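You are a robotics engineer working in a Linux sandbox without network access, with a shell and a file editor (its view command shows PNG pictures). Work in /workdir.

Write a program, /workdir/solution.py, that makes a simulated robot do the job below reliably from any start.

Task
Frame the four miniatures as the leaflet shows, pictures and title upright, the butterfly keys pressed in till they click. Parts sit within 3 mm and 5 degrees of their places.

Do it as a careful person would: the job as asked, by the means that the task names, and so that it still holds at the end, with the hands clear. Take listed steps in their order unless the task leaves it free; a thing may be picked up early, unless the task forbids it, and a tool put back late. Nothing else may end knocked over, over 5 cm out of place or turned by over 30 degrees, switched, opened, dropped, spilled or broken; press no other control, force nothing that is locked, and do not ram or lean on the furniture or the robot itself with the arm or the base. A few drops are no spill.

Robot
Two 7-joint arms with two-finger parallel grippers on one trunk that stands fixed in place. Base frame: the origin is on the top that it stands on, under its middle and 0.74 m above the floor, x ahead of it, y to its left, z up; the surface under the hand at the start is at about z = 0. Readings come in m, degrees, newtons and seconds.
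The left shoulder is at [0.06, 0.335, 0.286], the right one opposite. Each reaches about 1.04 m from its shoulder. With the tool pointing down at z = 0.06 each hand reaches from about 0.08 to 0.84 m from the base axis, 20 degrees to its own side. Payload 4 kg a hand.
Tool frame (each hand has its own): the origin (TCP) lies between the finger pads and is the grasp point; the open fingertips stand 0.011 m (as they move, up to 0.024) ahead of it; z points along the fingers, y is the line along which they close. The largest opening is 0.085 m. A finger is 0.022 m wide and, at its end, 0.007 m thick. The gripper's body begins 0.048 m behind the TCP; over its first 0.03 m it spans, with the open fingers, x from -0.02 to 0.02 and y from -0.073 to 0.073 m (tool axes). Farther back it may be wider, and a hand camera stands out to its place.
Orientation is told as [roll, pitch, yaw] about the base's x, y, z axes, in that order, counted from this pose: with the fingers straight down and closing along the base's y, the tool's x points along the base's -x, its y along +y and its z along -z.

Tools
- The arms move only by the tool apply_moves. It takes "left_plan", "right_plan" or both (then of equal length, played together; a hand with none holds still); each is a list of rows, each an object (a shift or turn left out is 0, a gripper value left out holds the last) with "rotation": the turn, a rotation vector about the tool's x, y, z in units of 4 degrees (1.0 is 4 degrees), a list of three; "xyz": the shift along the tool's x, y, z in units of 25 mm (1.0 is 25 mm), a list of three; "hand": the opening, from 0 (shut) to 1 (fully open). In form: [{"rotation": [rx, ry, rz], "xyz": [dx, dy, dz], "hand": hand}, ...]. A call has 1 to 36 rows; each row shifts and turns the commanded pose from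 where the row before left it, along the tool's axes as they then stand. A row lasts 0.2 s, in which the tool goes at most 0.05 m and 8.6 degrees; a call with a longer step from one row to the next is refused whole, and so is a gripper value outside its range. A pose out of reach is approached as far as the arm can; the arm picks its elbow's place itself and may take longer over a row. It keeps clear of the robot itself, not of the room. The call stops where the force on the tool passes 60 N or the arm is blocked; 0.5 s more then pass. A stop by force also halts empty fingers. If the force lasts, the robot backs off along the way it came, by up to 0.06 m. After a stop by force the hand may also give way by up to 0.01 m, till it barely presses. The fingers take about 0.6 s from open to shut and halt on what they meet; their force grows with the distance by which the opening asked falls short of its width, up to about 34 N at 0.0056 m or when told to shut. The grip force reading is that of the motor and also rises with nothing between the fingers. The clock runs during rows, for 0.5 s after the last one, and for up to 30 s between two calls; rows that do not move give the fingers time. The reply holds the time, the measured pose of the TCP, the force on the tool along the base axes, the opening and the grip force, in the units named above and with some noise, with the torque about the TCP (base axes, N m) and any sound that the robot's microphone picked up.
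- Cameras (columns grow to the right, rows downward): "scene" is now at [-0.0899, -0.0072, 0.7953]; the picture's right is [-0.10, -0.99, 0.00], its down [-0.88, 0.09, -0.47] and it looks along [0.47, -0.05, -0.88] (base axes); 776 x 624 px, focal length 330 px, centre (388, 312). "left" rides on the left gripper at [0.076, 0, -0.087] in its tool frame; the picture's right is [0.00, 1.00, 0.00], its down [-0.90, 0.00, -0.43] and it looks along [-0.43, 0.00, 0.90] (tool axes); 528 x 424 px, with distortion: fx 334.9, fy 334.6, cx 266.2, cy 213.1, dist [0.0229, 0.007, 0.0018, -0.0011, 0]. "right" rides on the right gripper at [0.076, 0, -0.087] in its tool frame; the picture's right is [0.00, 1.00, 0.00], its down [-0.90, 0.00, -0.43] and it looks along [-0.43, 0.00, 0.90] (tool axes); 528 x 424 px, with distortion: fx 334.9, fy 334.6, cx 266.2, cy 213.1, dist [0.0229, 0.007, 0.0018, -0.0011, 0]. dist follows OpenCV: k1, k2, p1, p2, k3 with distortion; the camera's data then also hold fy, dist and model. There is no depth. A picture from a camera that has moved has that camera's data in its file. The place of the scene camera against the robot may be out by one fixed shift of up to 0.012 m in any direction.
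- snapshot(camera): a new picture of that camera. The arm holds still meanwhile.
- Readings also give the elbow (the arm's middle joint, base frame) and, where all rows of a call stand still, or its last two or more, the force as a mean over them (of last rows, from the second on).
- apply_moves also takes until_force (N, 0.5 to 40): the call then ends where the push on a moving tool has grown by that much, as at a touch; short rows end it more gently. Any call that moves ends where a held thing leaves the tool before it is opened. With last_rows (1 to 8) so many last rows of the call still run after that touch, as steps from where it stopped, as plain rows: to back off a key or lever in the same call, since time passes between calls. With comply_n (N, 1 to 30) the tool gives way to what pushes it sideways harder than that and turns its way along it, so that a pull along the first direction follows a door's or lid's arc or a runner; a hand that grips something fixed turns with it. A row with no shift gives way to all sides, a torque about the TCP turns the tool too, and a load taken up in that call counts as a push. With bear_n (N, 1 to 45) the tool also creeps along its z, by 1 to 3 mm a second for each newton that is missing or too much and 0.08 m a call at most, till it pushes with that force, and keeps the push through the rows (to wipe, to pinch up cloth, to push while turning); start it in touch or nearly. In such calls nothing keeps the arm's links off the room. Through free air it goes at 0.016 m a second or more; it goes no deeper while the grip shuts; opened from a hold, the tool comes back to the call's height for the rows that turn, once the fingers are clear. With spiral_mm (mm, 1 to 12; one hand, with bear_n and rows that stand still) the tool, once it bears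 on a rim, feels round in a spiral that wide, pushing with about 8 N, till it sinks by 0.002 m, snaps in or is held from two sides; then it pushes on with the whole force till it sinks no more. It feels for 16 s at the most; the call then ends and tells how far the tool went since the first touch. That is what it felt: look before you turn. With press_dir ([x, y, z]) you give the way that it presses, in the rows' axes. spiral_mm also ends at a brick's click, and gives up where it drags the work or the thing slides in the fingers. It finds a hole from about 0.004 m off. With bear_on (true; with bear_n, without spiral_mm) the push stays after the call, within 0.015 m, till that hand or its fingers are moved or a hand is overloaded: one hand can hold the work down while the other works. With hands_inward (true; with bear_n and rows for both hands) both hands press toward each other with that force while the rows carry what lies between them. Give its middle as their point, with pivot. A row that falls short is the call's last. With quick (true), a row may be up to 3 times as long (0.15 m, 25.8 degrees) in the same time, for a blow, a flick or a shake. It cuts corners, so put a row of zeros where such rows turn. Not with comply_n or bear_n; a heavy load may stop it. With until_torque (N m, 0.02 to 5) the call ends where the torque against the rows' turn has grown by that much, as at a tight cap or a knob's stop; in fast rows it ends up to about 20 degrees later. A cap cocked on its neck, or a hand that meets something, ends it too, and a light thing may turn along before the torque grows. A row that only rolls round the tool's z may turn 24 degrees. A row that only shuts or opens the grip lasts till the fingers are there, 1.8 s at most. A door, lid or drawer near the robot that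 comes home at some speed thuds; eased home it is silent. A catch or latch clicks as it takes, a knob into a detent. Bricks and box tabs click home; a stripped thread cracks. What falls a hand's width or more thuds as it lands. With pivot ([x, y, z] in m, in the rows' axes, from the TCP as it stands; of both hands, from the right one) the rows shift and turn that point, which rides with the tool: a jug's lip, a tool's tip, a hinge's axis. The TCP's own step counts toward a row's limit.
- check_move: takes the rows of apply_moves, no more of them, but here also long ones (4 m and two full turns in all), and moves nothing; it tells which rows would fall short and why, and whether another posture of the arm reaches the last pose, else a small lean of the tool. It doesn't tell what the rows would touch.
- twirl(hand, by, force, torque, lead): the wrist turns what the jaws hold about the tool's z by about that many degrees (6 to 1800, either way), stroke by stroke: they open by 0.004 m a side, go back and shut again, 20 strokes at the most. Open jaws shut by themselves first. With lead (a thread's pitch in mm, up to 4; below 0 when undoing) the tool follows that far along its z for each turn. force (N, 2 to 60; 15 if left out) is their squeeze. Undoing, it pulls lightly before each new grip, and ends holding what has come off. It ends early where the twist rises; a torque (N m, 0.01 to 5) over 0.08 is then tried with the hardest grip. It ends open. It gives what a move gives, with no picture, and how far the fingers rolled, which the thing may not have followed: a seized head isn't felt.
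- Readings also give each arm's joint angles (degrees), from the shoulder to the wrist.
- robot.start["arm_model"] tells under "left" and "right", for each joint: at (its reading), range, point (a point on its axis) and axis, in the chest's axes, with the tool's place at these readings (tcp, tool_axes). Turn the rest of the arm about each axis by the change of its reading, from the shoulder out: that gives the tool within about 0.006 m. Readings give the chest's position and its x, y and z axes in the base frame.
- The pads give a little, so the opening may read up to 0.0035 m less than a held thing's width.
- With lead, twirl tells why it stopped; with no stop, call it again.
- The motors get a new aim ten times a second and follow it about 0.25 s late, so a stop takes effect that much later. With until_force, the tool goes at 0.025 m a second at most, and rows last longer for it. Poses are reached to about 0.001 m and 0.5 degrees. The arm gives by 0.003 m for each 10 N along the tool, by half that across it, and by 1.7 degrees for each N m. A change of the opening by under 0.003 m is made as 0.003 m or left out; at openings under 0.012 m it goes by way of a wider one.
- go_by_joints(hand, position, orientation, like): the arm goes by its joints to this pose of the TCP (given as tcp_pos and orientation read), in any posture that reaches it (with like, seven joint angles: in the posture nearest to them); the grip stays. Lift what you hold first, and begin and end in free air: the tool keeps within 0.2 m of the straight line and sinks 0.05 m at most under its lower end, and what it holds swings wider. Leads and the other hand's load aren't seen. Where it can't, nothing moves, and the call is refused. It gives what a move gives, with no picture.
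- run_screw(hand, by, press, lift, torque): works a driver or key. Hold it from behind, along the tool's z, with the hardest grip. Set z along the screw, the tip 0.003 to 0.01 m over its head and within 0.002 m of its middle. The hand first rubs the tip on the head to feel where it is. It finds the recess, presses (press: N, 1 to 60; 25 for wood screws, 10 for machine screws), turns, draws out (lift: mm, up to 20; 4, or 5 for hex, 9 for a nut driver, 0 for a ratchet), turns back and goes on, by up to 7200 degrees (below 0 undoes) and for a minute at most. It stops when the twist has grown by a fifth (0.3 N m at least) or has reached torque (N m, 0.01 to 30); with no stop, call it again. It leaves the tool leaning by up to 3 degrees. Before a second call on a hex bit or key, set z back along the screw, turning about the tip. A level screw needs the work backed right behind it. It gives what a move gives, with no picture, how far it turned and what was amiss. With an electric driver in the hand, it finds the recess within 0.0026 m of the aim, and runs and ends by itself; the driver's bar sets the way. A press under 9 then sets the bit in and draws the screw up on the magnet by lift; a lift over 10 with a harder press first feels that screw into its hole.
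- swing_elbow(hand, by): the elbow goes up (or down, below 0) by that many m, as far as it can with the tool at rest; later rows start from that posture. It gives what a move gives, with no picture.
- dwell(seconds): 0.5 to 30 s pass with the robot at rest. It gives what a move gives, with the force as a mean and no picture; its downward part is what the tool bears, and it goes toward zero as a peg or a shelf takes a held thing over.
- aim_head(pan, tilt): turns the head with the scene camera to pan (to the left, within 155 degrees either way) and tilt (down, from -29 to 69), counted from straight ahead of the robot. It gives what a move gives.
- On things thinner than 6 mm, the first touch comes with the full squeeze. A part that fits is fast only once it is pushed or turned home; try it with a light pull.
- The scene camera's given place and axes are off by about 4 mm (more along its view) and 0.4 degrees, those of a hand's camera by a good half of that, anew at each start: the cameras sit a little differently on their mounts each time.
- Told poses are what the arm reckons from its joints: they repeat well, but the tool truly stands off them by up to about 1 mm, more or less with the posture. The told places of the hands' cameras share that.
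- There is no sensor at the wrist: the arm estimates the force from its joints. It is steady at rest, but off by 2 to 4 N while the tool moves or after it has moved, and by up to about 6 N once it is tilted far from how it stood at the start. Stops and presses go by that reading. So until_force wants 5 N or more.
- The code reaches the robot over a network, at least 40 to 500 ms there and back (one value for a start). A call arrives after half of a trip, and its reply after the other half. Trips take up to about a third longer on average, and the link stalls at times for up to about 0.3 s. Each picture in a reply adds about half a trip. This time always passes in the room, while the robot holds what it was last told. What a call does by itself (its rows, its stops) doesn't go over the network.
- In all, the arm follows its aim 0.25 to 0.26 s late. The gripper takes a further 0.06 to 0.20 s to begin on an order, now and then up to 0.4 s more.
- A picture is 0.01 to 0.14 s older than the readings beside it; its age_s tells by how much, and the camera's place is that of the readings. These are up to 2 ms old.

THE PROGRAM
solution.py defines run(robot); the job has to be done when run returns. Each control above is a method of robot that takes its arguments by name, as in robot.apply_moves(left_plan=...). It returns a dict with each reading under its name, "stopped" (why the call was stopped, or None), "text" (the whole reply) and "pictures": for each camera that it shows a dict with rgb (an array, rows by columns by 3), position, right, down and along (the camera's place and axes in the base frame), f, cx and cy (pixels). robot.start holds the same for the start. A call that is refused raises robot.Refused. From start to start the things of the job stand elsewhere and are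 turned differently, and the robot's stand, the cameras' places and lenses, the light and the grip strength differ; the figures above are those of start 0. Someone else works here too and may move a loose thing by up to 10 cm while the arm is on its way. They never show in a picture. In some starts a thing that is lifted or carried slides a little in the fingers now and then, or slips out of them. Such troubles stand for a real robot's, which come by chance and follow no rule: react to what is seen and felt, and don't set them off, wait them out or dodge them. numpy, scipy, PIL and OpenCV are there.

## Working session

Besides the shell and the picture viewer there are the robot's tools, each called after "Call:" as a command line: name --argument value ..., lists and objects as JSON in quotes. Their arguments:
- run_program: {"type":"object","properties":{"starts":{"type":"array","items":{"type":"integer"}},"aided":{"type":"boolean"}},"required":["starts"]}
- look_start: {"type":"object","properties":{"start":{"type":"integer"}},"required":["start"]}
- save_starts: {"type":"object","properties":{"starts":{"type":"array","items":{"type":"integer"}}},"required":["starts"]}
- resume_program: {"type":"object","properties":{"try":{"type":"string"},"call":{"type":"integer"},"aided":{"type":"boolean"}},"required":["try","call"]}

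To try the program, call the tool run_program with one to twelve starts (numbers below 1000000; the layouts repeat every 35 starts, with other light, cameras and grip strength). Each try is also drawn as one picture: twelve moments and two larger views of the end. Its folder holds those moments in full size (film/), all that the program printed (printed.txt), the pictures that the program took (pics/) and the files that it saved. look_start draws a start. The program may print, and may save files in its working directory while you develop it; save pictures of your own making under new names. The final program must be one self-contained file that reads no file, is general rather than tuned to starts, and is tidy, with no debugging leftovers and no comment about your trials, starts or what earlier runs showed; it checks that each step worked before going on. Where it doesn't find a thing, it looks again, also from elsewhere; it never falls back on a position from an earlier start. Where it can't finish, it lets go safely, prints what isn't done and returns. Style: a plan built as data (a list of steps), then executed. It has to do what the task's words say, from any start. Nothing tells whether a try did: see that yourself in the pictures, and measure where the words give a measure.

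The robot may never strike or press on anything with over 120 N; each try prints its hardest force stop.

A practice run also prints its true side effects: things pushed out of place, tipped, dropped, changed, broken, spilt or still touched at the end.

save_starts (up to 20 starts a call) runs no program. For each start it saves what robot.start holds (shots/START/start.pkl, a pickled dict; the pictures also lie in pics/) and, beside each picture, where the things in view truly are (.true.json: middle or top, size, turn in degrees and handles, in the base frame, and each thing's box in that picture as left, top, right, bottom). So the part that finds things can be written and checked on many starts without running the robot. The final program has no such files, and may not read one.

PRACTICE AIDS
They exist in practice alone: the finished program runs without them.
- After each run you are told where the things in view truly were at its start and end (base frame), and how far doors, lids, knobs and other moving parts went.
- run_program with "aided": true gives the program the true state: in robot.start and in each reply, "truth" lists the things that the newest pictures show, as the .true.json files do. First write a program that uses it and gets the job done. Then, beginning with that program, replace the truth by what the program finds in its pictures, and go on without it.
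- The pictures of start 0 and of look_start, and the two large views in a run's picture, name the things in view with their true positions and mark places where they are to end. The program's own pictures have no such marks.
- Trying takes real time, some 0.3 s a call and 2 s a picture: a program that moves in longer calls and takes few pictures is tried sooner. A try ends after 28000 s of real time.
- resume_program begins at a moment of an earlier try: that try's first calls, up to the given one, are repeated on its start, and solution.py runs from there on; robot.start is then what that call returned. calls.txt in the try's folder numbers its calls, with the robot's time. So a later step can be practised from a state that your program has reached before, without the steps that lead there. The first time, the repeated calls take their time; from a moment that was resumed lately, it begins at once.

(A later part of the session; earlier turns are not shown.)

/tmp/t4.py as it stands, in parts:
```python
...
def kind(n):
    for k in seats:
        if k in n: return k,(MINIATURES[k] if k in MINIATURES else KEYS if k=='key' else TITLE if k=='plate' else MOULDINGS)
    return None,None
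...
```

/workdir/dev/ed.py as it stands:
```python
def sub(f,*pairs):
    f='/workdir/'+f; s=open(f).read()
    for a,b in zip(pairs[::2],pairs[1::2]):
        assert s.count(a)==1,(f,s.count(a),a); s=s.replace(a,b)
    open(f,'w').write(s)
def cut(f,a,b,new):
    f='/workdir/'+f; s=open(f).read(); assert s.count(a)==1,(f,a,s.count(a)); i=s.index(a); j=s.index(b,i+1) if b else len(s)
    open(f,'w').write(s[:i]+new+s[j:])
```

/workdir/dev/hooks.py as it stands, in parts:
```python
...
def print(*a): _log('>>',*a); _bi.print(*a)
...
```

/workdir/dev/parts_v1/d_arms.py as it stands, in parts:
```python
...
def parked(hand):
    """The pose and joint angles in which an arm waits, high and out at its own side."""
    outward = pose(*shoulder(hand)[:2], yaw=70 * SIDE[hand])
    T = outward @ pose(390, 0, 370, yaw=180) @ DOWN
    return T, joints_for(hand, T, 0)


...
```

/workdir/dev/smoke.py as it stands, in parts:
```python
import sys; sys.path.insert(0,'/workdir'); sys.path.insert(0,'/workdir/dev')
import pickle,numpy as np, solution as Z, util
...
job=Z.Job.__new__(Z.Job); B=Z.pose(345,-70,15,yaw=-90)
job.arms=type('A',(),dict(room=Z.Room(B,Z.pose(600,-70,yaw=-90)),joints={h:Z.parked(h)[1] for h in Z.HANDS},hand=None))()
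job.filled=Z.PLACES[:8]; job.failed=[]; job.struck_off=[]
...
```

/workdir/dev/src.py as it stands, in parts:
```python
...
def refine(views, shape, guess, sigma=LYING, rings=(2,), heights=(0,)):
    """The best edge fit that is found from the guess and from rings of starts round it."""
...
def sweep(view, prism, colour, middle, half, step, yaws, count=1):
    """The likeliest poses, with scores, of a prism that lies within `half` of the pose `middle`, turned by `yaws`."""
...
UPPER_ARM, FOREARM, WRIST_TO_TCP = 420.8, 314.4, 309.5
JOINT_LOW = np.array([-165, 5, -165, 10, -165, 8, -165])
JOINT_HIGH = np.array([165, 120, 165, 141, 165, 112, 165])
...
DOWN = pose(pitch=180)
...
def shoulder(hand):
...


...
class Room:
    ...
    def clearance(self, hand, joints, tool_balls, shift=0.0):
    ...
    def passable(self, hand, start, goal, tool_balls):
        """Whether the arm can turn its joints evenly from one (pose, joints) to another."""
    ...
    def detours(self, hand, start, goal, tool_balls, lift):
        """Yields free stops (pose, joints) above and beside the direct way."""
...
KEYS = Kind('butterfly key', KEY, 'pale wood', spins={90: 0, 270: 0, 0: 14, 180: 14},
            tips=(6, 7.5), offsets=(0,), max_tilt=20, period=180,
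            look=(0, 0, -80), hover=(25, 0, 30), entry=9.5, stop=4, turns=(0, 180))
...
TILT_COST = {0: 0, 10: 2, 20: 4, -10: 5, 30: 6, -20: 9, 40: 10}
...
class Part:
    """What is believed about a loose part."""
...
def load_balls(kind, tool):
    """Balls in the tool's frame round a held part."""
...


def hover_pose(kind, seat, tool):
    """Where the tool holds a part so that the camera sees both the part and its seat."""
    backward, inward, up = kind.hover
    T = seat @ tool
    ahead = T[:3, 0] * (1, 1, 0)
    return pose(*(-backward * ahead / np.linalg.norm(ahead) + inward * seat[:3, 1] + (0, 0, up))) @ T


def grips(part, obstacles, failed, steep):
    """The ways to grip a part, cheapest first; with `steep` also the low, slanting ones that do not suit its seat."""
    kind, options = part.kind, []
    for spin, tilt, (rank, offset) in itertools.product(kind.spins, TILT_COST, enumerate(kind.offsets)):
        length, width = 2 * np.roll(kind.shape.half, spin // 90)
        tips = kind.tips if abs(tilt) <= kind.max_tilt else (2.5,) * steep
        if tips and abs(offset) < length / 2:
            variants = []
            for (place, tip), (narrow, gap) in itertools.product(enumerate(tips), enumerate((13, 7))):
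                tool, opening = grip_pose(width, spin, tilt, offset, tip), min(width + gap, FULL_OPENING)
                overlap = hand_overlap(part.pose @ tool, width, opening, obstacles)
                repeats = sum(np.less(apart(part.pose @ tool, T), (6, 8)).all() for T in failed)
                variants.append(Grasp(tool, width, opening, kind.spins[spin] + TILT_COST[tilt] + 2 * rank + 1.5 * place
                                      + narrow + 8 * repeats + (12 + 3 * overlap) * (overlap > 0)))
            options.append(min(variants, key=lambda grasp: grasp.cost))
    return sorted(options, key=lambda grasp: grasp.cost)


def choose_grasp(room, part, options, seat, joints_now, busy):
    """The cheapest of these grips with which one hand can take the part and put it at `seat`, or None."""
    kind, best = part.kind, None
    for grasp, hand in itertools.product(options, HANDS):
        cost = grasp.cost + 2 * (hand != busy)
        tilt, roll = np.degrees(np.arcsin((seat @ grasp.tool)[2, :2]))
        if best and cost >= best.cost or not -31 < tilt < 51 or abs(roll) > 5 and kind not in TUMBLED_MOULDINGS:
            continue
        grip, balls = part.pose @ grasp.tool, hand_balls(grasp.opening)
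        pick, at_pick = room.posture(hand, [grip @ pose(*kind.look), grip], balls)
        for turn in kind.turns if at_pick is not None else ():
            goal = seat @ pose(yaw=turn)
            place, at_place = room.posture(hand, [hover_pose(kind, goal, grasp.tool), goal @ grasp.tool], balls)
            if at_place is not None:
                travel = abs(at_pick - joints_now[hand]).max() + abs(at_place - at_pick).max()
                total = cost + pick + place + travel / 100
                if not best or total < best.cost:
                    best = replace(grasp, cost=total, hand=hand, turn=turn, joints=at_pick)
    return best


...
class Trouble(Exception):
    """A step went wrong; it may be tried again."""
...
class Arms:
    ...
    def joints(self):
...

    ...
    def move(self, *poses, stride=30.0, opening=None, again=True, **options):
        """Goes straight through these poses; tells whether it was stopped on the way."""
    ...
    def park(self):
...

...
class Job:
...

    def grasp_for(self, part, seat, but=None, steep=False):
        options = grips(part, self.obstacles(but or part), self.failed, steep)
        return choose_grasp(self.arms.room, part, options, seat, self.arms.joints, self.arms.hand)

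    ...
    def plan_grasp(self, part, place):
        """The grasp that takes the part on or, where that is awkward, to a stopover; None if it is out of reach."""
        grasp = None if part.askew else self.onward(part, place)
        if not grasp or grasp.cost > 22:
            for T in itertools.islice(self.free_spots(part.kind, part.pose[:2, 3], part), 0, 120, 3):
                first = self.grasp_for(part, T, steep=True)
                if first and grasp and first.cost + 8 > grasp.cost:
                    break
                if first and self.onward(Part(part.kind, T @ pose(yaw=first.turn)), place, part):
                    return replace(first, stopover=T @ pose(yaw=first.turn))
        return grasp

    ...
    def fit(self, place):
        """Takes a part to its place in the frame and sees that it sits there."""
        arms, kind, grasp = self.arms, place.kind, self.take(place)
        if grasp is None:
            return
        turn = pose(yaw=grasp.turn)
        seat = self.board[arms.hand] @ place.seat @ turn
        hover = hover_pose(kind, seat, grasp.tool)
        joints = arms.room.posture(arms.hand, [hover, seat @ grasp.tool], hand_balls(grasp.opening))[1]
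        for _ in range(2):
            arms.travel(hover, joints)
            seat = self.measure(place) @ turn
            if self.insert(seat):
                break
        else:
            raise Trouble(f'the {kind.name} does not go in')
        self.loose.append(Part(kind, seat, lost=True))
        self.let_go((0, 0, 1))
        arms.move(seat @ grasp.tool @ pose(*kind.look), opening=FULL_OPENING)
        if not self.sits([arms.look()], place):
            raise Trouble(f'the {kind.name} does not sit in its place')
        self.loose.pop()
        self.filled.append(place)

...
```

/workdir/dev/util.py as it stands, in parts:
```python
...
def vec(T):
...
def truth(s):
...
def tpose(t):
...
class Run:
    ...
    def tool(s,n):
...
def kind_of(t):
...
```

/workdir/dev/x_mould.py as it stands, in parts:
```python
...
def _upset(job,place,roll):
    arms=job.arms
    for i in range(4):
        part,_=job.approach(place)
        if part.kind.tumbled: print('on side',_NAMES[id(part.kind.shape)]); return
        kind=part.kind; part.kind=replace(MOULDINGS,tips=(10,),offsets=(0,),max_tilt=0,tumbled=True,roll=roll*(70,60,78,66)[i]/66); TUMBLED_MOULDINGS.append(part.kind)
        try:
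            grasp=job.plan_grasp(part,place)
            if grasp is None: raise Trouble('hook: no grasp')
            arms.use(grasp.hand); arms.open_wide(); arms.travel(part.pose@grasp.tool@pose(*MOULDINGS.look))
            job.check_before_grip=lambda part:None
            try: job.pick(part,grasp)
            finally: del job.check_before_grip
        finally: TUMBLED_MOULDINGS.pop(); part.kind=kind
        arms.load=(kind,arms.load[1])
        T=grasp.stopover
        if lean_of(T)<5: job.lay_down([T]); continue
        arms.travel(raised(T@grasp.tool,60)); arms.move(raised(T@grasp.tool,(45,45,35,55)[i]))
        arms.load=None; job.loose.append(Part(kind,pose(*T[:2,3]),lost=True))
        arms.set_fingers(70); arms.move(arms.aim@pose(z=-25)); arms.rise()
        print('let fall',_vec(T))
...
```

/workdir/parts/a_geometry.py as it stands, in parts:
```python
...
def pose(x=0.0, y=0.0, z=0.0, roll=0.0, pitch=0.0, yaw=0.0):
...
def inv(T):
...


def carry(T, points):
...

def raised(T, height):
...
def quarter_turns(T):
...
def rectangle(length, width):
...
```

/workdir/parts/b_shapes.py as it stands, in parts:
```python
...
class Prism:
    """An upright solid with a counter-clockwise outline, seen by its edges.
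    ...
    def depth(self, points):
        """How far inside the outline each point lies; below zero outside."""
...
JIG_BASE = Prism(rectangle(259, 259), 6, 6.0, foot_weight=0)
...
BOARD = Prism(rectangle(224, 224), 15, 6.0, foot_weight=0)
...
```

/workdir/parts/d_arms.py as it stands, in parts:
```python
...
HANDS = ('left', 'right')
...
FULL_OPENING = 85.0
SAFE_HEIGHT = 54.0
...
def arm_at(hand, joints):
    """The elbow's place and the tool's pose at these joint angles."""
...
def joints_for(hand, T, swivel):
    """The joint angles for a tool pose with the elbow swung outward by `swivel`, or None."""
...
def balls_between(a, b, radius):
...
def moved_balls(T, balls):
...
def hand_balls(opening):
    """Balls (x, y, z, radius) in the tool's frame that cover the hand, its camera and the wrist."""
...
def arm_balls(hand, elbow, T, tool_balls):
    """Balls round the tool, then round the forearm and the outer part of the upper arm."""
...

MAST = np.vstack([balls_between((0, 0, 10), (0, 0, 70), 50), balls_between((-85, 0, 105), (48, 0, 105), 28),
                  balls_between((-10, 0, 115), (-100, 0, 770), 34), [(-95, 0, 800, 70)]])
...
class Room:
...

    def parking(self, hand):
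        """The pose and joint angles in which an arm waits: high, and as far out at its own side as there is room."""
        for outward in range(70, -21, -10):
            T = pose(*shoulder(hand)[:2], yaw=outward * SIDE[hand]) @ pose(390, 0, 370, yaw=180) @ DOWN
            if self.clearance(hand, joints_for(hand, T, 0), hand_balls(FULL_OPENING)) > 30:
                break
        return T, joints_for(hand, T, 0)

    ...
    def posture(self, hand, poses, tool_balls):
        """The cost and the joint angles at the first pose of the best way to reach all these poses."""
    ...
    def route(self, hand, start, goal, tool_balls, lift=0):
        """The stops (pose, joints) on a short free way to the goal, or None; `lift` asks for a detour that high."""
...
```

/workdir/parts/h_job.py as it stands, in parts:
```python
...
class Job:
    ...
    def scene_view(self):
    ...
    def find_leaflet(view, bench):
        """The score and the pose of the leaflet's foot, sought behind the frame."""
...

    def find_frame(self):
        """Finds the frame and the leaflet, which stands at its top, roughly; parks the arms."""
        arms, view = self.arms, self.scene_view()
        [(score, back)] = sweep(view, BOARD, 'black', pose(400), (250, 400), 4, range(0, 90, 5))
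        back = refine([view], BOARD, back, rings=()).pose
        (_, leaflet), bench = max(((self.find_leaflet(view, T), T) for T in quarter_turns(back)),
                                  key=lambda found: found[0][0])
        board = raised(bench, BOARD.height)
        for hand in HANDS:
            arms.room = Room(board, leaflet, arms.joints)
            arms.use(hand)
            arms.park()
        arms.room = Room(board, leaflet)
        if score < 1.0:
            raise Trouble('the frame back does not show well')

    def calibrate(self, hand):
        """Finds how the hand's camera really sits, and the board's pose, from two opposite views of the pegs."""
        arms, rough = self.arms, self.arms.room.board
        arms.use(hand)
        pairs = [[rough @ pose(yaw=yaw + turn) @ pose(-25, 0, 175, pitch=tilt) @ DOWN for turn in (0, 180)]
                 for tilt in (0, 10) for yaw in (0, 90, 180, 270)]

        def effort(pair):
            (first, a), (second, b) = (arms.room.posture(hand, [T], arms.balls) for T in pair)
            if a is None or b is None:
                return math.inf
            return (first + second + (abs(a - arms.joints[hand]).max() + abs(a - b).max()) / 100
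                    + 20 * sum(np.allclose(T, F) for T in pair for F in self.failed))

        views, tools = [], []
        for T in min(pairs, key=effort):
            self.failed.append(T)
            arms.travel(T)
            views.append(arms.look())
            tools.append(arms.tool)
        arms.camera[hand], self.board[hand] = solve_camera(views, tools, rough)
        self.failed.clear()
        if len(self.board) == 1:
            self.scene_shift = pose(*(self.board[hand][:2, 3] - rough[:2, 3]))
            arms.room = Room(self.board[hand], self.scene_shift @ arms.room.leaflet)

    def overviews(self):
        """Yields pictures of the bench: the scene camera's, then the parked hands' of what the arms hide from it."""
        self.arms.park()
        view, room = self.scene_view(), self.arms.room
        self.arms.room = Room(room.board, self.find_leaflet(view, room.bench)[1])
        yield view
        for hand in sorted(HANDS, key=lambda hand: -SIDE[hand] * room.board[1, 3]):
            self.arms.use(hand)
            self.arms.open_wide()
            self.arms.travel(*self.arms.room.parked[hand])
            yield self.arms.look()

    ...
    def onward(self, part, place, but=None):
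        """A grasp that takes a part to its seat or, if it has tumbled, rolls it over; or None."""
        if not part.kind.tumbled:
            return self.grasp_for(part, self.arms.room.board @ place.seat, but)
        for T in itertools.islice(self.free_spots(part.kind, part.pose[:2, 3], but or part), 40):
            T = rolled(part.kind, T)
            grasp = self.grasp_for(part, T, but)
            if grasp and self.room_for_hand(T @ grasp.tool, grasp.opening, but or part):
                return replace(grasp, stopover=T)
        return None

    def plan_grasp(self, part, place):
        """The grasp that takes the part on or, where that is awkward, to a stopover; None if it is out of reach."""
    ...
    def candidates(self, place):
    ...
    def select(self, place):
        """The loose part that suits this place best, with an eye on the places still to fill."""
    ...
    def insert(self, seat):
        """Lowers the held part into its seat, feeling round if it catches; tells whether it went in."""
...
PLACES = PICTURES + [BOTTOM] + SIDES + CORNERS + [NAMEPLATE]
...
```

```bash
cd /workdir && cat > /tmp/e3.py <<'EOF'
import sys; sys.path.insert(0,'/workdir/dev')
from ed import *
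cut('parts/d_arms.py','MAST = np.vstack(','    def parking(','''# The camera mast, then the arms' fixed lower ends.
TRUNK = np.vstack([balls_between((0, 0, 10), (0, 0, 70), 50), balls_between((-85, 0, 105), (48, 0, 105), 28),
                   balls_between((-10, 0, 115), (-100, 0, 770), 34), [(-95, 0, 800, 70)]]
                  + [balls for x, y, z in map(shoulder, HANDS)
                     for balls in (balls_between((x, y, 10), (x, y, 220), 50), [(x, y, z, 68)])])


class Room:
    """What an arm has to keep clear of while the other one waits."""

    def __init__(self, board, leaflet):
        self.board, self.leaflet = board, leaflet
        self.robot = dict.fromkeys(HANDS, TRUNK)
        self.parked = {hand: self.parking(hand) for hand in HANDS}

    @property
    def bench(self):
        return raised(self.board, -BOARD.height)

    def mind(self, waiting):
        """From now on each arm keeps clear of the other one at these joint angles."""
        for hand, idle in zip(HANDS, HANDS[::-1]):
            self.robot[hand] = np.vstack([TRUNK, arm_balls(idle, *arm_at(idle, waiting[idle]), hand_balls(FULL_OPENING))])

''')
J='parts/h_job.py'
cut(J,'    def find_frame(','    def calibrate(','''    def find_frame(self):
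        """Finds the frame and the leaflet, which stands at its top, roughly; parks the arms."""
        arms, view = self.arms, self.scene_view()
        [(back_score, back)] = sweep(view, BOARD, 'black', pose(400), (250, 400), 4, range(0, 90, 5))
        sides = quarter_turns(refine([view], BOARD, back, rings=()).pose)
        leaflet_score, leaflet, bench = max(((*self.find_leaflet(view, T), T) for T in sides), key=lambda side: side[0])
        arms.room = Room(raised(bench, BOARD.height), leaflet)
        arms.room.mind(arms.joints)
        for hand in HANDS:
            arms.use(hand)
            arms.park()
            arms.room.mind(arms.joints)
        if back_score < 1.0 or leaflet_score < 0.6:
            raise Trouble('the frame back or the leaflet does not show well')

''')
sub(J,'''            arms.room = Room(self.board[hand], self.scene_shift @ arms.room.leaflet)
''','''            arms.room.board, arms.room.leaflet = self.board[hand], self.scene_shift @ arms.room.leaflet
''','''        self.arms.room = Room(room.board, self.find_leaflet(view, room.bench)[1])
''','''        _, room.leaflet = self.find_leaflet(view, room.bench)
''','self.arms.travel(*self.arms.room.parked[hand])','self.arms.travel(*room.parked[hand])')
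sub('dev/smoke.py',"job.arms=type('A',(),dict(room=Z.Room(B,Z.pose(600,-70,yaw=-90)),joints={h:Z.parked(h)[1] for h in Z.HANDS},hand=None))()",
"room=Z.Room(B,Z.pose(600,-70,yaw=-90)); PJ={h:room.parked[h][1] for h in Z.HANDS}; room.mind(PJ)\njob.arms=type('A',(),dict(room=room,joints=PJ,hand=None))()")
EOF
python3 /tmp/e3.py && python3 dev/build.py && cat > dev/fuzz.py <<'EOF'
"""Planner only: walks through the whole job on the true layouts, with one part moved."""
import sys; sys.path.insert(0,'/workdir/dev')
from util import *
import random
FIXED={9:((345,-70,-90),(-3,306,-6)),11:((345,-270,-90),(-24,315,2)),24:((345,-270,-90),(18,312,-6))}
def layout(s):
    T=truth(s); b=[t for t in T if 'frame back' in t['name']]; l=[t for t in T if 'leaflet' in t['name']]
    if b:
        B=pose(b[0]['centre'][0]*1000,b[0]['centre'][1]*1000,15,yaw=b[0]['yaw']); L=pose(l[0]['centre'][0]*1000,l[0]['centre'][1]*1000,yaw=l[0]['yaw'])@pose(0,-84)
    else:
        (x,y,a),(u,v,w)=FIXED[s]; B=pose(x,y,15,yaw=a); L=raised(B,-15)@pose(u,v,yaw=w)@pose(0,-84)
    parts=[Part(kind_of(t),tpose(t)@np.eye(4),pinned=('pinned' in t['name']) if 'mould' in t['name'] else None) for t in T if kind_of(t)]
    for p in parts: p.pose[2,3]=0
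    if s==20: parts.append(Part(KEYS,pose(167,-402,yaw=-2)))
    return B,L,parts
class FakeArms:
    def __init__(s,room):
        s.room=room; s.joints={h:room.parked[h][1] for h in HANDS}; s.at={h:room.parked[h][0] for h in HANDS}; s.hand=None; room.mind(s.joints); s.log=[]
    def use(s,h):
        if h!=s.hand and s.hand: s.travel(*s.room.parked[s.hand],hand_balls(85),'park')
        s.hand=h
    def jump(s,T):
        qs=[q for q in (joints_for(s.hand,T,w) for w in range(-60,81,5)) if q is not None]
        if not qs: raise Trouble('straight move out of reach')
        s.joints[s.hand]=min(qs,key=lambda q:abs(q-s.joints[s.hand]).sum()); s.at[s.hand]=T
    def travel(s,goal,joints,balls,what):
        if joints is None: joints=s.room.posture(s.hand,[goal],balls)[1]
        if joints is None: raise Trouble('out of reach: '+what)
        T=s.at[s.hand]; miss=SAFE_HEIGHT+6-(moved_balls(T,balls)@(0,0,1,-1)).min()
        if miss>3: s.jump(raised(T,miss))
        t=time.time(); r=s.room.route(s.hand,(s.at[s.hand],s.joints[s.hand]),(goal,joints),balls); s.log.append((len(r or []),time.time()-t))
        if not r:
            s.bad=(s.hand,s.at[s.hand],s.joints[s.hand],goal,joints,balls); raise Trouble('no way: '+what)
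        s.at[s.hand],s.joints[s.hand]=goal,joints
def make(B,L,parts):
    job=Job.__new__(Job); job.arms=FakeArms(Room(B,L)); job.filled=[]; job.failed=[]; job.struck_off=[]; job.loose=list(parts); return job
def do(job,place,part=None,notes=None):
    a=job.arms
    for _ in range(4):
        part=part or job.select(place); g=job.plan_grasp(part,place); k=part.kind
        if g is None: raise Trouble('no grasp')
        a.use(g.hand); grip=part.pose@g.tool
        a.travel(grip@pose(*k.look),g.joints,hand_balls(85),'look'); a.jump(grip); job.loose.remove(part)
        balls=np.vstack([hand_balls(g.width),load_balls(k,g.tool)])
        if notes is not None and (g.stopover is not None or g.cost>25): notes.append(f'{place.name}:{g.hand[0]}{g.cost:.0f}'+'*'*(g.stopover is not None))
        if g.stopover is None: break
        above=raised(g.stopover@g.tool,SAFE_HEIGHT+6); q=a.room.posture(a.hand,[above,g.stopover@g.tool],balls)[1]
        if q is None: raise Trouble('stopover unreachable')
        a.travel(above,q,balls,'stopover'); a.jump(g.stopover@g.tool); part=Part(k,g.stopover,part.pinned); job.loose.append(part)
    else: raise Trouble('endless stopovers')
    seat=a.room.board@place.seat@pose(yaw=g.turn); hover=hover_pose(k,seat,g.tool)
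    a.travel(hover,a.room.posture(a.hand,[hover,seat@g.tool],hand_balls(g.opening))[1],balls,'hover'); a.jump(seat@g.tool); a.jump(seat@g.tool@pose(*k.look))
    job.filled.append(place)
def free(B,L,parts,part,T):
    rim=carry(T,part.kind.shape.points); b=carry(inv(B),rim)
    if b[:,1].max()>430 or b[:,1].min()<-400: return False
    obs=[(JIG_BASE,raised(B,-15)),(Prism(rectangle(420,193),1,50),L@pose(0,84)),(Prism(rectangle(100,220),1,50),B@pose(-555,20)),(Prism(rectangle(150,210),1,50),B@pose(555,10))]+[(p.kind.shape,p.pose) for p in parts if p is not part]
    if any(o.depth(carry(inv(P),rim)).max()>-3 for o,P in obs): return False
    if any(part.kind.shape.depth(carry(inv(T),carry(P,o.points))).max()>-3 for o,P in obs[4:]): return False
    return all(np.linalg.norm(rim[:,:2]-c,axis=1).min()>60 for c in((0,0),(60,330),(60,-330)))
if __name__=='__main__':
    mode=sys.argv[1]; starts=[int(x) for x in sys.argv[2:]] or range(32)
    for s in starts:
        B,L,parts=layout(s); t=time.time()
        if mode=='whole':
            job=make(B,L,parts); notes=[]
            for place in PLACES:
                if not job.candidates(place): job.filled.append(place); continue
                try: do(job,place,notes=notes)
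                except Trouble as e: notes.append(f'!!{place.name}: {e}'); job.filled.append(place)
            lg=np.array(job.arms.log); print(s,'legs',np.bincount(lg[:,0].astype(int)),'route %.1fs'%lg[:,1].max(),'%.0fs'%(time.time()-t),notes,flush=True)
        else:
            rng=random.Random(s); n=0; bad=[]
            for i in range(len(parts)):
                for rep in range(3):
                    B,L,parts=layout(s); part=parts[i]
                    for _ in range(30):
                        r,a=rng.uniform(50,100),rng.uniform(0,360); T=pose(r*math.cos(math.radians(a)),r*math.sin(math.radians(a)))@part.pose@pose(yaw=rng.uniform(-40,40))
                        if free(B,L,parts,part,T): break
                    else: continue
                    part.pose=T; place=rng.choice([p for p in PLACES if p.kind is part.kind and part.pinned in(None,p.pinned)])
                    job=make(B,L,parts); job.filled=PLACES[:PLACES.index(place)]; n+=1
                    for f in job.filled:
                        c=[p for p in job.candidates(f) if p is not part]
                        if c: job.loose.remove(c[0])
                    try: do(job,place,part)
                    except Trouble as e: bad.append((part.kind.name,vec(T)[[0,1,5]].round().tolist(),'board',vec(inv(B)@T)[[0,1]].round().tolist(),str(e)))
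            print(s,n,'%.0fs'%(time.time()-t),bad,flush=True)
EOF
(python3 dev/fuzz.py whole $(seq 0 15) > /tmp/fa.txt 2>&1 & python3 dev/fuzz.py whole $(seq 16 31) > /tmp/fb.txt 2>&1; wait); cat /tmp/fa.txt /tmp/fb.txt
```

```text
1736 lines
0 legs [ 1 23  5  1] route 0.3s 6s ['!!red miniature: no way: look']
1 legs [ 4 19  4  1] route 0.2s 7s ['!!right moulding: no way: hover', '!!top moulding: no way: look', '!!left moulding: no way: look', '!!top right key: no way: look']
2 legs [ 1 21  8  2] route 0.3s 7s ['!!yellow miniature: no way: hover']
3 legs [ 2 23  4] route 0.2s 5s ['!!bottom right key: no way: park', '!!title plate: no way: look']
4 legs [ 1 24  2] route 0.2s 5s ['!!left moulding: no way: look']
5 legs [ 2 20  6  3] route 0.2s 7s ['!!left moulding: no way: hover', '!!top right key: no way: look']
6 legs [ 0 26  5] route 0.1s 6s []
7 legs [ 3 21  3] route 0.2s 6s ['!!red miniature: no way: look', '!!left moulding: no way: look', '!!title plate: no way: look']
8 legs [ 1 25  2] route 0.2s 6s ['!!top moulding: no way: look']
9 legs [ 1 22  4  1] route 0.2s 5s ['!!red miniature: no way: look']
10 legs [ 4 22] route 0.2s 6s ['!!yellow miniature: no way: hover', '!!left moulding: no way: look', '!!top right key: no way: look', '!!top left key: no way: look']
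11 legs [9 7 1] route 0.1s 24s ['!!yellow miniature: no way: park', '!!red miniature: no way: park', '!!blue miniature: no way: look', '!!pinned moulding: no way: park', '!!right moulding: no way: park', '!!top moulding: no way: park', '!!top right key: no way: park', '!!top left key: no way: park', '!!bottom right key: straight move out of reach', '!!title plate: no way: park']
12 legs [ 4 15  5] route 0.2s 5s ['!!yellow miniature: no way: park', '!!red miniature: no way: look', '!!bottom left key: no way: look', '!!bottom right key: no way: look']
13 legs [ 3 24  3] route 0.2s 6s ['!!blue miniature: no way: hover', '!!left moulding: no way: hover', '!!bottom right key: straight move out of reach', '!!title plate: no way: park']
14 legs [ 1 24  4  2] route 0.2s 5s ['!!red miniature: no way: look']
15 legs [ 2 24  1] route 0.2s 6s ['!!pinned moulding: no way: look', '!!top right key: no way: look']
16 legs [ 3 25  1] route 0.5s 6s ['!!green miniature: no way: look', '!!pinned moulding: no way: hover', '!!title plate: no way: hover']
17 legs [ 5 15  6] route 0.1s 7s ['!!blue miniature: no way: look', '!!right moulding: no way: hover', '!!top moulding: no way: look', '!!left moulding: no way: look', '!!top right key: no way: look']
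18 legs [ 5 16  5] route 0.2s 7s ['!!right moulding: no way: hover', '!!top moulding: no way: look', '!!left moulding: no way: look', '!!top right key: no way: look', '!!top left key: no way: park']
19 legs [ 3 22  3  1] route 0.3s 6s ['!!yellow miniature: no way: hover', '!!right moulding: no way: look', '!!title plate: no way: hover']
20 legs [ 5 22  2] route 0.4s 7s ['!!yellow miniature: no way: park', '!!blue miniature: no way: hover', 'pinned moulding:r8*', '!!left moulding: no way: hover', '!!bottom right key: no way: park', '!!title plate: no way: park']
21 legs [ 2 22  2] route 0.3s 7s ['!!pinned moulding: straight move out of reach', '!!right moulding: no way: look', '!!left moulding: no way: look']
22 legs [ 0 18  5] route 0.1s 4s []
23 legs [ 2 22  7] route 0.3s 7s ['!!red miniature: no way: look', '!!top moulding: no way: look']
24 legs [ 2 23  5] route 0.1s 7s ['!!blue miniature: no way: hover', 'pinned moulding:r10*', '!!bottom right key: straight move out of reach', '!!title plate: no way: park']
25 legs [ 1 25  3  1] route 0.2s 6s ['!!right moulding: no way: hover']
26 legs [ 0 31  3] route 0.1s 5s []
27 legs [ 2 22  4] route 0.2s 21s ['!!top moulding: no way: look', '!!left moulding: no way: look']
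28 legs [ 0 22  9] route 0.2s 6s []
29 legs [ 2 22  4] route 0.2s 6s ['!!left moulding: no way: look', '!!title plate: no way: look']
30 legs [12  2] route 0.1s 8s ['!!yellow miniature: no way: park', '!!red miniature: no way: park', '!!blue miniature: no way: look', '!!pinned moulding: no way: park', '!!right moulding: no way: park', '!!top moulding: no way: park', '!!left moulding: no way: park', '!!top right key: no way: park', '!!top left key: no way: park', '!!bottom left key: no way: look', '!!bottom right key: no way: look', '!!title plate: no way: park']
31 legs [ 1 21  7] route 0.1s 5s ['!!red miniature: no way: look']
```

```bash
cd /workdir && cat > /tmp/d1.py <<'EOF'
import sys; sys.path.insert(0,'/workdir/dev')
from fuzz import *
for s in (0,2,4,30):
    B,L,parts=layout(s); job=make(B,L,parts)
    for place in PLACES:
        try: do(job,place)
        except Trouble as e:
            h,A,qa,G,qg,balls=job.arms.bad; room=job.arms.room
            print(s,e,h,vec(A@DOWN).round(),qa.round(),vec(G@DOWN).round(),qg.round(),room.clearance(h,qa,balls),room.clearance(h,qg,balls))
            st=list(room.detours(h,(A,qa),(G,qg),balls,0)); print(len(st),[int(room.passable(h,(A,qa),v,balls)) for v in st],[int(room.passable(h,v,(G,qg),balls)) for v in st])
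            break
EOF
python3 /tmp/d1.py
```

```text
0 no way: look left [426. 197. 370.   0.  -0. 160.] [20. 10. -0. 83.  0. 86.  0.] [ 270. -239.  120.    0.   -0.  126.] [ 58.  52. -25.  65.  21.  68. -29.] 20.26666666666671 20.26666666666668
18 [1, 1, 1, 1, 1, 1, 1, 1, 1, 1, 1, 1, 1, 0, 0, 0, 0, 0] [0, 0, 0, 0, 0, 0, 0, 0, 0, 0, 0, 0, 0, 1, 1, 1, 1, 1]
2 no way: hover left [ 238. -280.   87.    0.   20.  131.] [ 63.  48. -27.  85.  47.  42. -64.] [ 388. -106.   97.    0.   20.    0.] [ 34.  55. -24.  65.   4.  76. 128.] 20.266666666666623 20.266666666666623
18 [1, 1, 1, 1, 1, 1, 1, 1, 1, 1, 1, 1, 1, 1, 1, 1, 0, 0] [0, 0, 0, 0, 0, 0, 0, 0, 0, 0, 0, 0, 0, 0, 0, 0, 1, 1]
4 no way: look right [441. -45. 176.   0.  -0. -90.] [ 15.  33. -35.  92.  21.  61.  35.] [315. 311. 161.   0.  -0.  -5.] [ 64.  64. -22.  28.  19.  90. 101.] 20.26666666666671 20.26666666666668
20 [1, 1, 1, 1, 1, 1, 1, 1, 1, 1, 1, 1, 1, 1, 1, 1, 0, 0, 1, 1] [0, 0, 0, 0, 0, 0, 0, 0, 0, 0, 0, 0, 0, 0, 0, 0, 1, 1, 0, 0]
30 no way: park left [ 381. -254.  135.    0.  -10.   90.] [ 63.  72.   0.  13.   5. 103.  27.] [426. 197. 370.   0.  -0. 160.] [20. 10. -0. 83.  0. 86.  0.] 8.546036882050785 20.26666666666671
10 [0, 0, 0, 0, 0, 0, 1, 0, 0, 0] [1, 1, 1, 1, 1, 1, 0, 1, 1, 1]
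```

```bash
cd /workdir && cat > /tmp/e4.py <<'EOF'
import sys; sys.path.insert(0,'/workdir/dev')
from ed import *
sub('parts/d_arms.py','''        for outward in range(70, -21, -10):
''','''        roomy = hand_balls(FULL_OPENING) + (0, 0, 0, 20)
        for outward in range(70, -21, -10):
''','joints_for(hand, T, 0), hand_balls(FULL_OPENING)) > 30:','joints_for(hand, T, 0), roomy) > 15:')
EOF
python3 /tmp/e4.py; python3 dev/build.py; python3 - <<'EOF'
import sys; sys.path.insert(0,'/workdir/dev')
from fuzz import *
for s in (0,13,16,21,22):
    B,L,_=layout(s); r=Room(B,L); print(s,[vec(r.parked[h][0]@DOWN).round() for h in HANDS])
EOF
(python3 dev/fuzz.py whole $(seq 0 15) > /tmp/fa.txt 2>&1 & python3 dev/fuzz.py whole $(seq 16 31) > /tmp/fb.txt 2>&1; wait); cat /tmp/fa.txt /tmp/fb.txt
```

```text
1737 lines
0 [array([ 193.,  696.,  370.,    0.,   -0., -110.]), array([ 193., -696.,  370.,   -0.,   -0.,  110.])]
13 [array([ 193.,  696.,  370.,    0.,   -0., -110.]), array([ 193., -696.,  370.,   -0.,   -0.,  110.])]
16 [array([ 193.,  696.,  370.,    0.,   -0., -110.]), array([ 193., -696.,  370.,   -0.,   -0.,  110.])]
21 [array([444., 262., 370.,   0.,  -0., 170.]), array([ 193., -696.,  370.,   -0.,   -0.,  110.])]
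22 [array([ 193.,  696.,  370.,    0.,   -0., -110.]), array([ 193., -696.,  370.,   -0.,   -0.,  110.])]
0 legs [ 0 22  7] route 0.1s 5s []
1 legs [ 0 22  7] route 0.1s 5s []
2 legs [ 0 20  9] route 0.1s 5s []
3 legs [ 0 21  8] route 0.1s 4s []
4 legs [ 0 23  5] route 0.1s 5s []
5 legs [ 0 21  8] route 0.0s 4s []
6 legs [ 0 22  7] route 0.0s 4s []
7 legs [ 0 19 11] route 0.0s 5s []
8 legs [ 0 23  5] route 0.0s 4s []
9 legs [ 0 22  5] route 0.0s 4s []
10 legs [ 0 24  3] route 0.0s 3s []
11 legs [ 0 23  7  1] route 0.1s 5s ['!!bottom right key: straight move out of reach']
12 legs [ 0 21  9  1] route 0.1s 4s []
13 legs [ 0 20  9  1] route 0.1s 5s ['!!bottom right key: straight move out of reach']
14 legs [ 0 22  8] route 0.0s 4s []
15 legs [ 0 23  5] route 0.0s 4s []
16 legs [ 0 24  5  1] route 0.1s 5s []
17 legs [ 0 21  8] route 0.1s 5s []
18 legs [ 0 18  8] route 0.1s 4s []
19 legs [ 0 23  4] route 0.1s 4s []
20 legs [ 0 23 12] route 0.1s 6s ['pinned moulding:r8*', 'bottom right key:r19*']
21 legs [ 0 23  4] route 0.0s 4s ['!!pinned moulding: straight move out of reach']
22 legs [ 0 18  7] route 0.1s 3s []
23 legs [ 0 18 15] route 0.0s 5s []
24 legs [ 0 22  9  1] route 0.1s 6s ['pinned moulding:r10*', '!!bottom right key: straight move out of reach']
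25 legs [ 0 21  9] route 0.1s 5s []
26 legs [ 0 19 13] route 0.0s 4s []
27 legs [ 0 20 10] route 0.0s 5s []
28 legs [ 0 20 10] route 0.1s 4s []
29 legs [ 0 22  8] route 0.0s 5s []
30 legs [ 0 22  8  1] route 0.1s 5s ['!!bottom right key: straight move out of reach']
31 legs [ 0 17 15] route 0.0s 4s []
```

```bash
cd /workdir && cat > /tmp/d2.py <<'EOF'
import sys; sys.path.insert(0,'/workdir/dev')
from fuzz import *
B,L,parts=layout(21); job=make(B,L,parts)
for place in PLACES:
    part=job.select(place); g=job.plan_grasp(part,place); grip=part.pose@g.tool
    w=lambda T: np.linalg.norm(T[:3,3]-WRIST_TO_TCP*T[:3,2]-shoulder(g.hand)).round()
    print(place.name,g.hand,round(g.cost,1),vec(grip@DOWN).round(),g.joints.round(),g.stopover is not None,w(grip),w(raised(grip,60)),w(grip@pose(*part.kind.look)))
    try: do(job,place,part)
    except Trouble as e: print('  ',e); job.filled.append(place)
EOF
python3 /tmp/d2.py
```

```text
green miniature left 6.5 [358. 162.  25.   0.  -0.  86.] [ -4.  27. -45. 122.  28.  42.  35.] False 345.0 359.0 371.0
yellow miniature left 4.7 [ 616.   55.   25.    0.   -0. -162.] [ 16.  53. -25.  61.  21.  70. -56.] False 622.0 630.0 637.0
red miniature left 4.7 [ 601.  -90.   25.    0.   -0. -150.] [ 32.  64. -22.  36.  20.  82. -75.] False 687.0 693.0 700.0
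blue miniature left 6.3 [ 251.  149.   25.    0.    0. -163.] [ -2.  21. -57. 135.  30.  37. -95.] False 267.0 284.0 300.0
pinned moulding left 16.9 [820. -34.  33.  -0.  40. 104.] [  3.  70. -21.  32. -19.  65.  74.] False 732.0 733.0 708.0
   straight move out of reach
right moulding left 5.6 [146. -33.  31.   0.  -0.  86.] [ 45.  26. -44. 110.  23.  52.  -7.] False 377.0 390.0 429.0
top moulding right 6.7 [714. -83.  31.   0.  -0. 104.] [  16.   66.  -21.   22.   19.   93. -100.] False 702.0 709.0 722.0
left moulding left 7.3 [ 261. -262.   31.    0.    0. -157.] [  60.   52.  -25.   56.   20.   76. -104.] False 628.0 636.0 651.0
top right key left 4.1 [219. -15.  30.  -0.  -0.  -6.] [ 37.  31. -39. 115.  28.  43.  93.] False 384.0 396.0 403.0
top left key left 4.7 [205.  36.  30.  -0.  -0. -36.] [ 30.  27. -45. 125.  30.  40. 121.] False 332.0 347.0 354.0
bottom left key left 3.8 [ 272. -152.   30.    0.   -0.   14.] [ 50.  43. -29.  86.  23.  57.  81.] False 529.0 539.0 543.0
bottom right key left 4.3 [ 401. -164.   30.    0.   -0.  152.] [ 43.  51. -25.  67.  21.  66. -41.] False 603.0 611.0 615.0
title plate left 5.2 [625. 167.  26.   0.  -0.  82.] [  3.  50. -26.  71.  22.  64.  67.] False 590.0 598.0 602.0
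```

```bash
cd /workdir && python3 - <<'EOF'
import glob,re
rows=[]
for f in glob.glob('runs/0[12]*/log.txt'):
    for l in open(f):
        m=re.search(r'\[(-?\d+), (-?\d+), (-?\d+), (-?\d+), (-?\d+), (-?\d+), (-?\d+)\]',l)
        if m and ' apply ' in l and int(m.group(4))<19: rows.append((int(m.group(4)),f.split('/')[1],l.strip()[:210]))
print(len(rows))
for r in sorted(rows)[:25]: print(r[1],r[2])
EOF
grep -h ">>" runs/0[12]*/log.txt | sed 's/^>> [^:]*: //' | sed 's/the \(green\|yellow\|red\|blue\) mini/the X mini/' | sort | uniq -c | sort -rn | head -40
```

```text
53
015_start13 252 apply l  t 550.9 [247.6, -364.3, 136.5] [-0.4, 0.1, 44.5] F [-0.6, -0.9, -0.7] w 85.1 0.1 [75, 77, -19, 1, 19, 101, 60]
015_start13 254 apply l  t 553.7 [247.7, -364.5, 136.7] [-0.4, 0.1, 44.5] F [-0.5, -0.9, -0.5] w 0.0 18.2 [75, 77, -19, 1, 19, 101, 60]
022_start118 433 apply l  t 1289.2 [439.3, -285.3, 124.6] [-0.1, 0.6, 90.0] F [0.1, -0.3, -0.8] w 85.2 0.0 [58, 78, -18, 1, 18, 100, 32]
015_start11 441 apply l  t 1070.4 [247.3, -365.2, 136.4] [-0.5, 0.2, 45.1] F [1.0, -3.0, 0.2] w 85.1 0.0 [75, 77, -18, 2, 18, 100, 60]
015_start11 443 apply l  t 1073.3 [247.3, -365.1, 136.3] [-0.4, 0.2, 45.1] F [1.1, -3.0, 0.3] w 0.0 22.4 [75, 77, -18, 2, 18, 100, 60]
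016_start8 113 apply r  t 296.9 [316.0, 218.5, 48.0] [-66.0, 4.1, -99.5] F [-0.7, -0.2, 4.1] w 37.1 0.0 [42, 98, -18, 2, -38, 117, 31]
019_start81 236 apply l  t 572.0 [248.5, -365.4, 136.5] [-0.4, 0.4, 45.2] F [-2.5, -0.3, 0.0] w 85.1 0.0 [77, 76, 85, 2, -84, 103, 60]
019_start81 238 apply l  t 574.9 [248.6, -365.3, 136.2] [-0.4, 0.4, 45.2] F [-2.4, -0.1, -0.1] w 0.0 33.2 [77, 76, 85, 2, -84, 103, 60]
020_start83 244 apply l  t 488.3 [248.3, -364.9, 136.7] [-0.4, 0.2, 44.8] F [-2.5, 0.0, -1.0] w 85.3 0.2 [74, 77, -18, 2, 18, 101, 60]
020_start83 246 apply l  t 490.4 [248.3, -364.8, 136.6] [-0.4, 0.2, 44.8] F [-2.4, 0.0, -1.0] w 0.0 27.5 [74, 77, -18, 2, 18, 101, 60]
021_start116 246 apply l  t 572.9 [248.5, -364.1, 136.8] [-0.3, 0.2, 44.8] F [1.1, -0.8, 1.3] w 85.1 0.2 [74, 77, -19, 2, 18, 101, 60]
021_start116 248 apply l  t 575.6 [248.5, -364.1, 136.5] [-0.3, 0.2, 44.8] F [1.1, -0.5, 1.2] w 0.0 20.3 [74, 77, -19, 2, 18, 101, 60]
022_start118 432 apply l  t 1288.2 [440.3, -284.4, 118.4] [0.0, 0.4, 90.0] F [-0.2, -0.6, -1.4] w 85.2 0.0 [58, 78, -19, 2, 18, 100, 32]
016_start8 115 apply r  t 300.8 [317.4, 219.9, 103.6] [-66.2, 4.0, -98.9] F [-0.3, -1.5, 3.5] w 85.0 0.0 [41, 93, -45, 7, -13, 116, 27]
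016_start8 116 apply r  t 301.8 [316.9, 219.9, 115.8] [-66.1, 4.0, -98.9] F [-0.1, -2.2, 4.1] w 85.0 0.0 [40, 91, -46, 10, -13, 115, 27]
019_start81 235 apply l  t 566.5 [249.4, -366.9, 97.0] [0.0, -0.1, 45.3] F [-1.8, 1.6, -1.0] w 26.9 0.1 [73, 77, -22, 10, 21, 94, 58]
020_start83 243 apply l  t 486.8 [248.5, -366.2, 96.3] [0.1, -0.1, 44.8] F [-2.3, 1.1, 0.5] w 26.7 0.3 [73, 77, -22, 10, 22, 94, 58]
015_start13 251 apply l  t 549.1 [247.7, -366.4, 97.3] [-0.1, -0.2, 44.5] F [1.4, -0.1, -1.1] w 27.2 0.0 [73, 76, -20, 11, 20, 93, 58]
016_start8 114 apply r  t 299.4 [317.0, 220.1, 103.3] [-66.2, 4.0, -99.4] F [-1.1, -1.0, 2.3] w 37.1 0.0 [40, 92, -45, 11, -12, 114, 28]
019_start81 232 apply l  t 560.4 [249.9, -366.5, 87.2] [0.0, -0.2, 45.4] F [0.0, -0.3, -0.6] w 22.0 41.8 [73, 77, -22, 12, 22, 92, 57]
019_start81 241 apply l  t 586.7 [248.7, -367.1, 85.3] [0.1, 0.0, 45.0] F [-1.4, 0.8, -0.3] w 0.0 33.6 [73, 77, -19, 12, 18, 92, 58]
020_start83 240 apply l  t 481.8 [248.3, -366.5, 86.1] [0.2, -0.1, 44.8] F [-1.0, 0.2, 0.5] w 21.9 39.1 [73, 77, -22, 12, 22, 92, 58]
015_start11 440 apply l  t 1068.8 [245.8, -367.0, 97.4] [-0.3, 0.1, 45.1] F [1.5, -2.6, -2.1] w 27.4 0.2 [73, 76, -21, 13, 21, 92, 57]
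015_start13 248 apply l  t 543.5 [248.6, -366.4, 87.5] [-0.1, -0.2, 44.5] F [0.9, -0.3, -1.1] w 22.1 24.6 [73, 76, -21, 13, 20, 92, 58]
021_start116 245 apply l  t 570.8 [248.5, -365.2, 96.3] [0.0, 0.0, 44.7] F [-0.6, -1.5, 0.0] w 26.9 0.1 [73, 76, -20, 13, 20, 92, 58]
     79 >> The miniatures are framed.
     31 the moulding slipped out of the fingers
     26 the X miniature slipped out of the fingers
     24 the moulding is out of reach
     22 >> on side MOULDING_ON_SHORT_SIDE
     18 a pose is out of reach
     14 hook: no grasp
     12 the butterfly key slipped out of the fingers
     12 the X miniature is no longer where it was
     10 there is no free way for the arm
     10 the moulding is no longer where it was
     10 the arm cannot get there
      9 the butterfly key is out of reach
      8 the title plate slipped out of the fingers
      8 the fingers met something beside the butterfly key
      8 no moulding could be made out from near
      8 fit the X miniature; fit the yellow miniature; fit the red miniature; fit the blue miniature; fit the pinned moulding; fit the right moulding; fit the top moulding; fit the left moulding; fit the top right key; press the top right key; fit the top left key; press the top left key; upset; fit the bottom left key; press the bottom left key; fit the bottom right key; press the bottom right key; upset; fit the title plate; look over the frame
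      8 >> CRASH Traceback (most recent call last):
      8 >> CRASH AttributeError("'NoneType' object has no attribute 'pose'") [(1425, 'measure'), (1649, 'held_pose'), (1063, 'held_pose'), (1060, 'likelihood')]
      7 the moulding lies on another face than it seemed
      7 >> on side MOULDING_ON_LONG_SIDE
      6 the fingers did not close on the butterfly key
      6 not seen in place: top left key, title plate
      6 no moulding is to be found
      5 the fingers met something beside the title plate
      5 the fingers did not close on the moulding
      4 look over the frame
      3 the key does not click
      3 the fingers met something beside the moulding
      3 the butterfly key is no longer where it was
      3 no green miniature is to be found
      3 fit the bottom right key; press the bottom right key; fit the title plate; look over the frame
      2 there is no room to lay the moulding down
      2 the moulding does not go in
      2 the butterfly key does not sit in its place
      2 not seen in place: green miniature
      2 no yellow miniature is to be found
      2 no moulding is to be found within reach
      2 fit the top moulding
      2 >> laid title plate PLATE_ON_SIDE True [485.0, -81.93, 0.0, 0.0, 0.0, 0.0] False
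```

```bash
cd /workdir && cat > /tmp/e5.py <<'EOF'
import sys; sys.path.insert(0,'/workdir/dev')
from ed import *
sub('parts/d_arms.py','JOINT_LOW = np.array([-165, 5, -165, 10, -165, 8, -165])','JOINT_LOW = np.array([-165, 5, -165, 13, -165, 8, -165])')
sub('parts/e_kinds.py','''def grips(part, obstacles, failed, steep):
    """The ways to grip a part, cheapest first; with `steep` also the low, slanting ones that do not suit its seat."""
    kind, options = part.kind, []
    for spin, tilt, (rank, offset) in itertools.product(kind.spins, TILT_COST, enumerate(kind.offsets)):
''','''def grips(part, obstacles, failed, anyhow):
    """The ways to grip a part, cheapest first; with `anyhow` also those that only serve to move it on the bench."""
    kind, options = part.kind, []
    offsets = kind.offsets + (-45,) * anyhow
    for spin, tilt, (rank, offset) in itertools.product(kind.spins, TILT_COST, enumerate(offsets)):
''','(2.5,) * steep','(2.5,) * anyhow',
'''        pick, at_pick = room.posture(hand, [grip @ pose(*kind.look), grip], balls)
''','''        pick, at_pick = room.posture(hand, [grip @ pose(*kind.look), grip, raised(grip, SAFE_HEIGHT)], balls)
''','''            place, at_place = room.posture(hand, [hover_pose(kind, goal, grasp.tool), goal @ grasp.tool], balls)
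''','''            place, at_place = room.posture(hand, seating_poses(kind, goal, grasp.tool), balls)
''','''def hover_pose(kind, seat, tool):
    """Where the tool holds a part so that the camera sees both the part and its seat."""
    backward, inward, up = kind.hover
    T = seat @ tool
    ahead = T[:3, 0] * (1, 1, 0)
    return pose(*(-backward * ahead / np.linalg.norm(ahead) + inward * seat[:3, 1] + (0, 0, up))) @ T
''','''def seating_poses(kind, seat, tool):
    """The tool's poses where the camera sees both the held part and its seat, at the seat, and at the look after."""
    backward, inward, up = kind.hover
    T = seat @ tool
    ahead = T[:3, 0] * (1, 1, 0)
    hover = pose(*(-backward * ahead / np.linalg.norm(ahead) + inward * seat[:3, 1] + (0, 0, up))) @ T
    return [hover, T, raised(T, SAFE_HEIGHT) if kind.tumbled else T @ pose(*kind.look)]
''')
sub('parts/h_job.py','steep=False','anyhow=False','self.failed, steep)','self.failed, anyhow)','steep=True','anyhow=True',
'''        seat = self.board[arms.hand] @ place.seat @ turn
        hover = hover_pose(kind, seat, grasp.tool)
        joints = arms.room.posture(arms.hand, [hover, seat @ grasp.tool], hand_balls(grasp.opening))[1]
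        for _ in range(2):
            arms.travel(hover, joints)
''','''        poses = seating_poses(kind, self.board[arms.hand] @ place.seat @ turn, grasp.tool)
        joints = arms.room.posture(arms.hand, poses, hand_balls(grasp.opening))[1]
        for _ in range(2):
            arms.travel(poses[0], joints)
''','''        arms.move(seat @ grasp.tool @ pose(*kind.look), opening=FULL_OPENING)
''','''        arms.move(poses[2], opening=FULL_OPENING)
''')
sub('dev/fuzz.py','hover=hover_pose(k,seat,g.tool)','poses=seating_poses(k,seat,g.tool); hover=poses[0]','[hover,seat@g.tool],hand_balls(g.opening)','poses,hand_balls(g.opening)')
EOF
python3 /tmp/e5.py; python3 dev/build.py; grep -n hover_pose parts/*.py dev/*.py | grep -v "src.py\|final_v1"
(python3 dev/fuzz.py whole $(seq 0 15) > /tmp/fa.txt 2>&1 & python3 dev/fuzz.py whole $(seq 16 31) > /tmp/fb.txt 2>&1; wait); cat /tmp/fa.txt /tmp/fb.txt; python3 /tmp/d2.py | grep pinned
```

```text
1738 lines
0 legs [ 0 21  9] route 0.1s 9s []
1 legs [ 0 22  7] route 0.1s 9s []
2 legs [ 0 20  9] route 0.1s 9s []
3 legs [ 0 21  8] route 0.1s 8s []
4 legs [ 0 23  5] route 0.1s 9s []
5 legs [ 0 21  8] route 0.1s 9s []
6 legs [ 0 22  7] route 0.1s 9s []
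7 legs [ 0 18 12] route 0.1s 8s []
8 legs [ 0 22  6] route 0.1s 9s []
9 legs [ 0 22  5] route 0.1s 8s []
10 legs [ 0 24  3] route 0.1s 7s []
11 legs [ 0 23  8] route 0.1s 10s []
12 legs [ 0 21  9  1] route 0.1s 8s []
13 legs [ 0 20 10] route 0.1s 9s []
14 legs [ 0 22  8] route 0.0s 8s []
15 legs [ 0 23  5] route 0.1s 8s []
16 legs [ 0 25  4  1] route 0.1s 8s []
17 legs [ 0 21  8] route 0.1s 9s []
18 legs [ 0 18  8] route 0.1s 7s []
19 legs [ 0 22  6] route 0.1s 8s []
20 legs [ 0 23 12] route 0.1s 11s ['pinned moulding:r10*', 'bottom right key:r21*']
21 legs [ 0 27  5] route 0.0s 11s ['pinned moulding:l25*']
22 legs [ 0 17  8] route 0.1s 7s []
23 legs [ 0 18 15] route 0.1s 9s []
24 legs [ 0 23 10] route 0.1s 12s ['pinned moulding:r12*']
25 legs [ 0 21  9] route 0.1s 9s []
26 legs [ 0 19 13] route 0.1s 9s []
27 legs [ 0 20 10] route 0.1s 10s []
28 legs [ 0 20 10] route 0.1s 9s []
29 legs [ 0 22  8] route 0.1s 9s []
30 legs [ 0 22  9] route 0.1s 10s []
31 legs [ 0 18 14] route 0.1s 8s []
pinned moulding left 24.9 [814. -10.  33.  -0.  40. 104.] [  1.  68. -21.  37. -19.  63.  76.] True 721.0 722.0 699.0
```

```bash
cd /workdir && (python3 dev/fuzz.py moved 0 2 3 7 8 11 12 13 14 15 16 17 23 25 26 27 > /tmp/fa.txt 2>&1 & python3 dev/fuzz.py moved 20 21 22 24 28 29 30 31 1 4 5 6 9 10 18 19 > /tmp/fb.txt 2>&1; wait); cat /tmp/fa.txt /tmp/fb.txt
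```

```text
0 39 15s [('butterfly key', [66.0, 7.0, 87.0], 'board', [-77.0, -279.0], 'no grasp')]
2 39 10s []
3 39 11s []
7 39 11s []
8 39 10s []
11 39 11s []
12 39 10s []
13 39 19s [('butterfly key', [588.0, -81.0, 53.0], 'board', [-189.0, 243.0], 'no grasp')]
14 39 11s []
15 39 11s []
16 39 12s []
17 39 10s []
23 39 11s []
25 38 12s [('moulding', [153.0, -438.0, -6.0], 'board', [368.0, -192.0], 'no way: stopover')]
26 39 12s []
27 39 10s []
20 39 14s []
21 39 13s [('moulding', [867.0, -91.0, 96.0], 'board', [447.0, -86.0], 'no grasp')]
22 33 10s []
24 39 15s []
28 39 11s []
29 39 11s []
30 39 12s []
31 39 10s []
1 39 11s []
4 39 12s []
5 39 11s []
6 39 11s []
9 39 11s []
10 39 11s []
18 36 11s [('moulding', [158.0, -458.0, -27.0], 'board', [388.0, -187.0], 'no way: stopover')]
19 39 10s []
```

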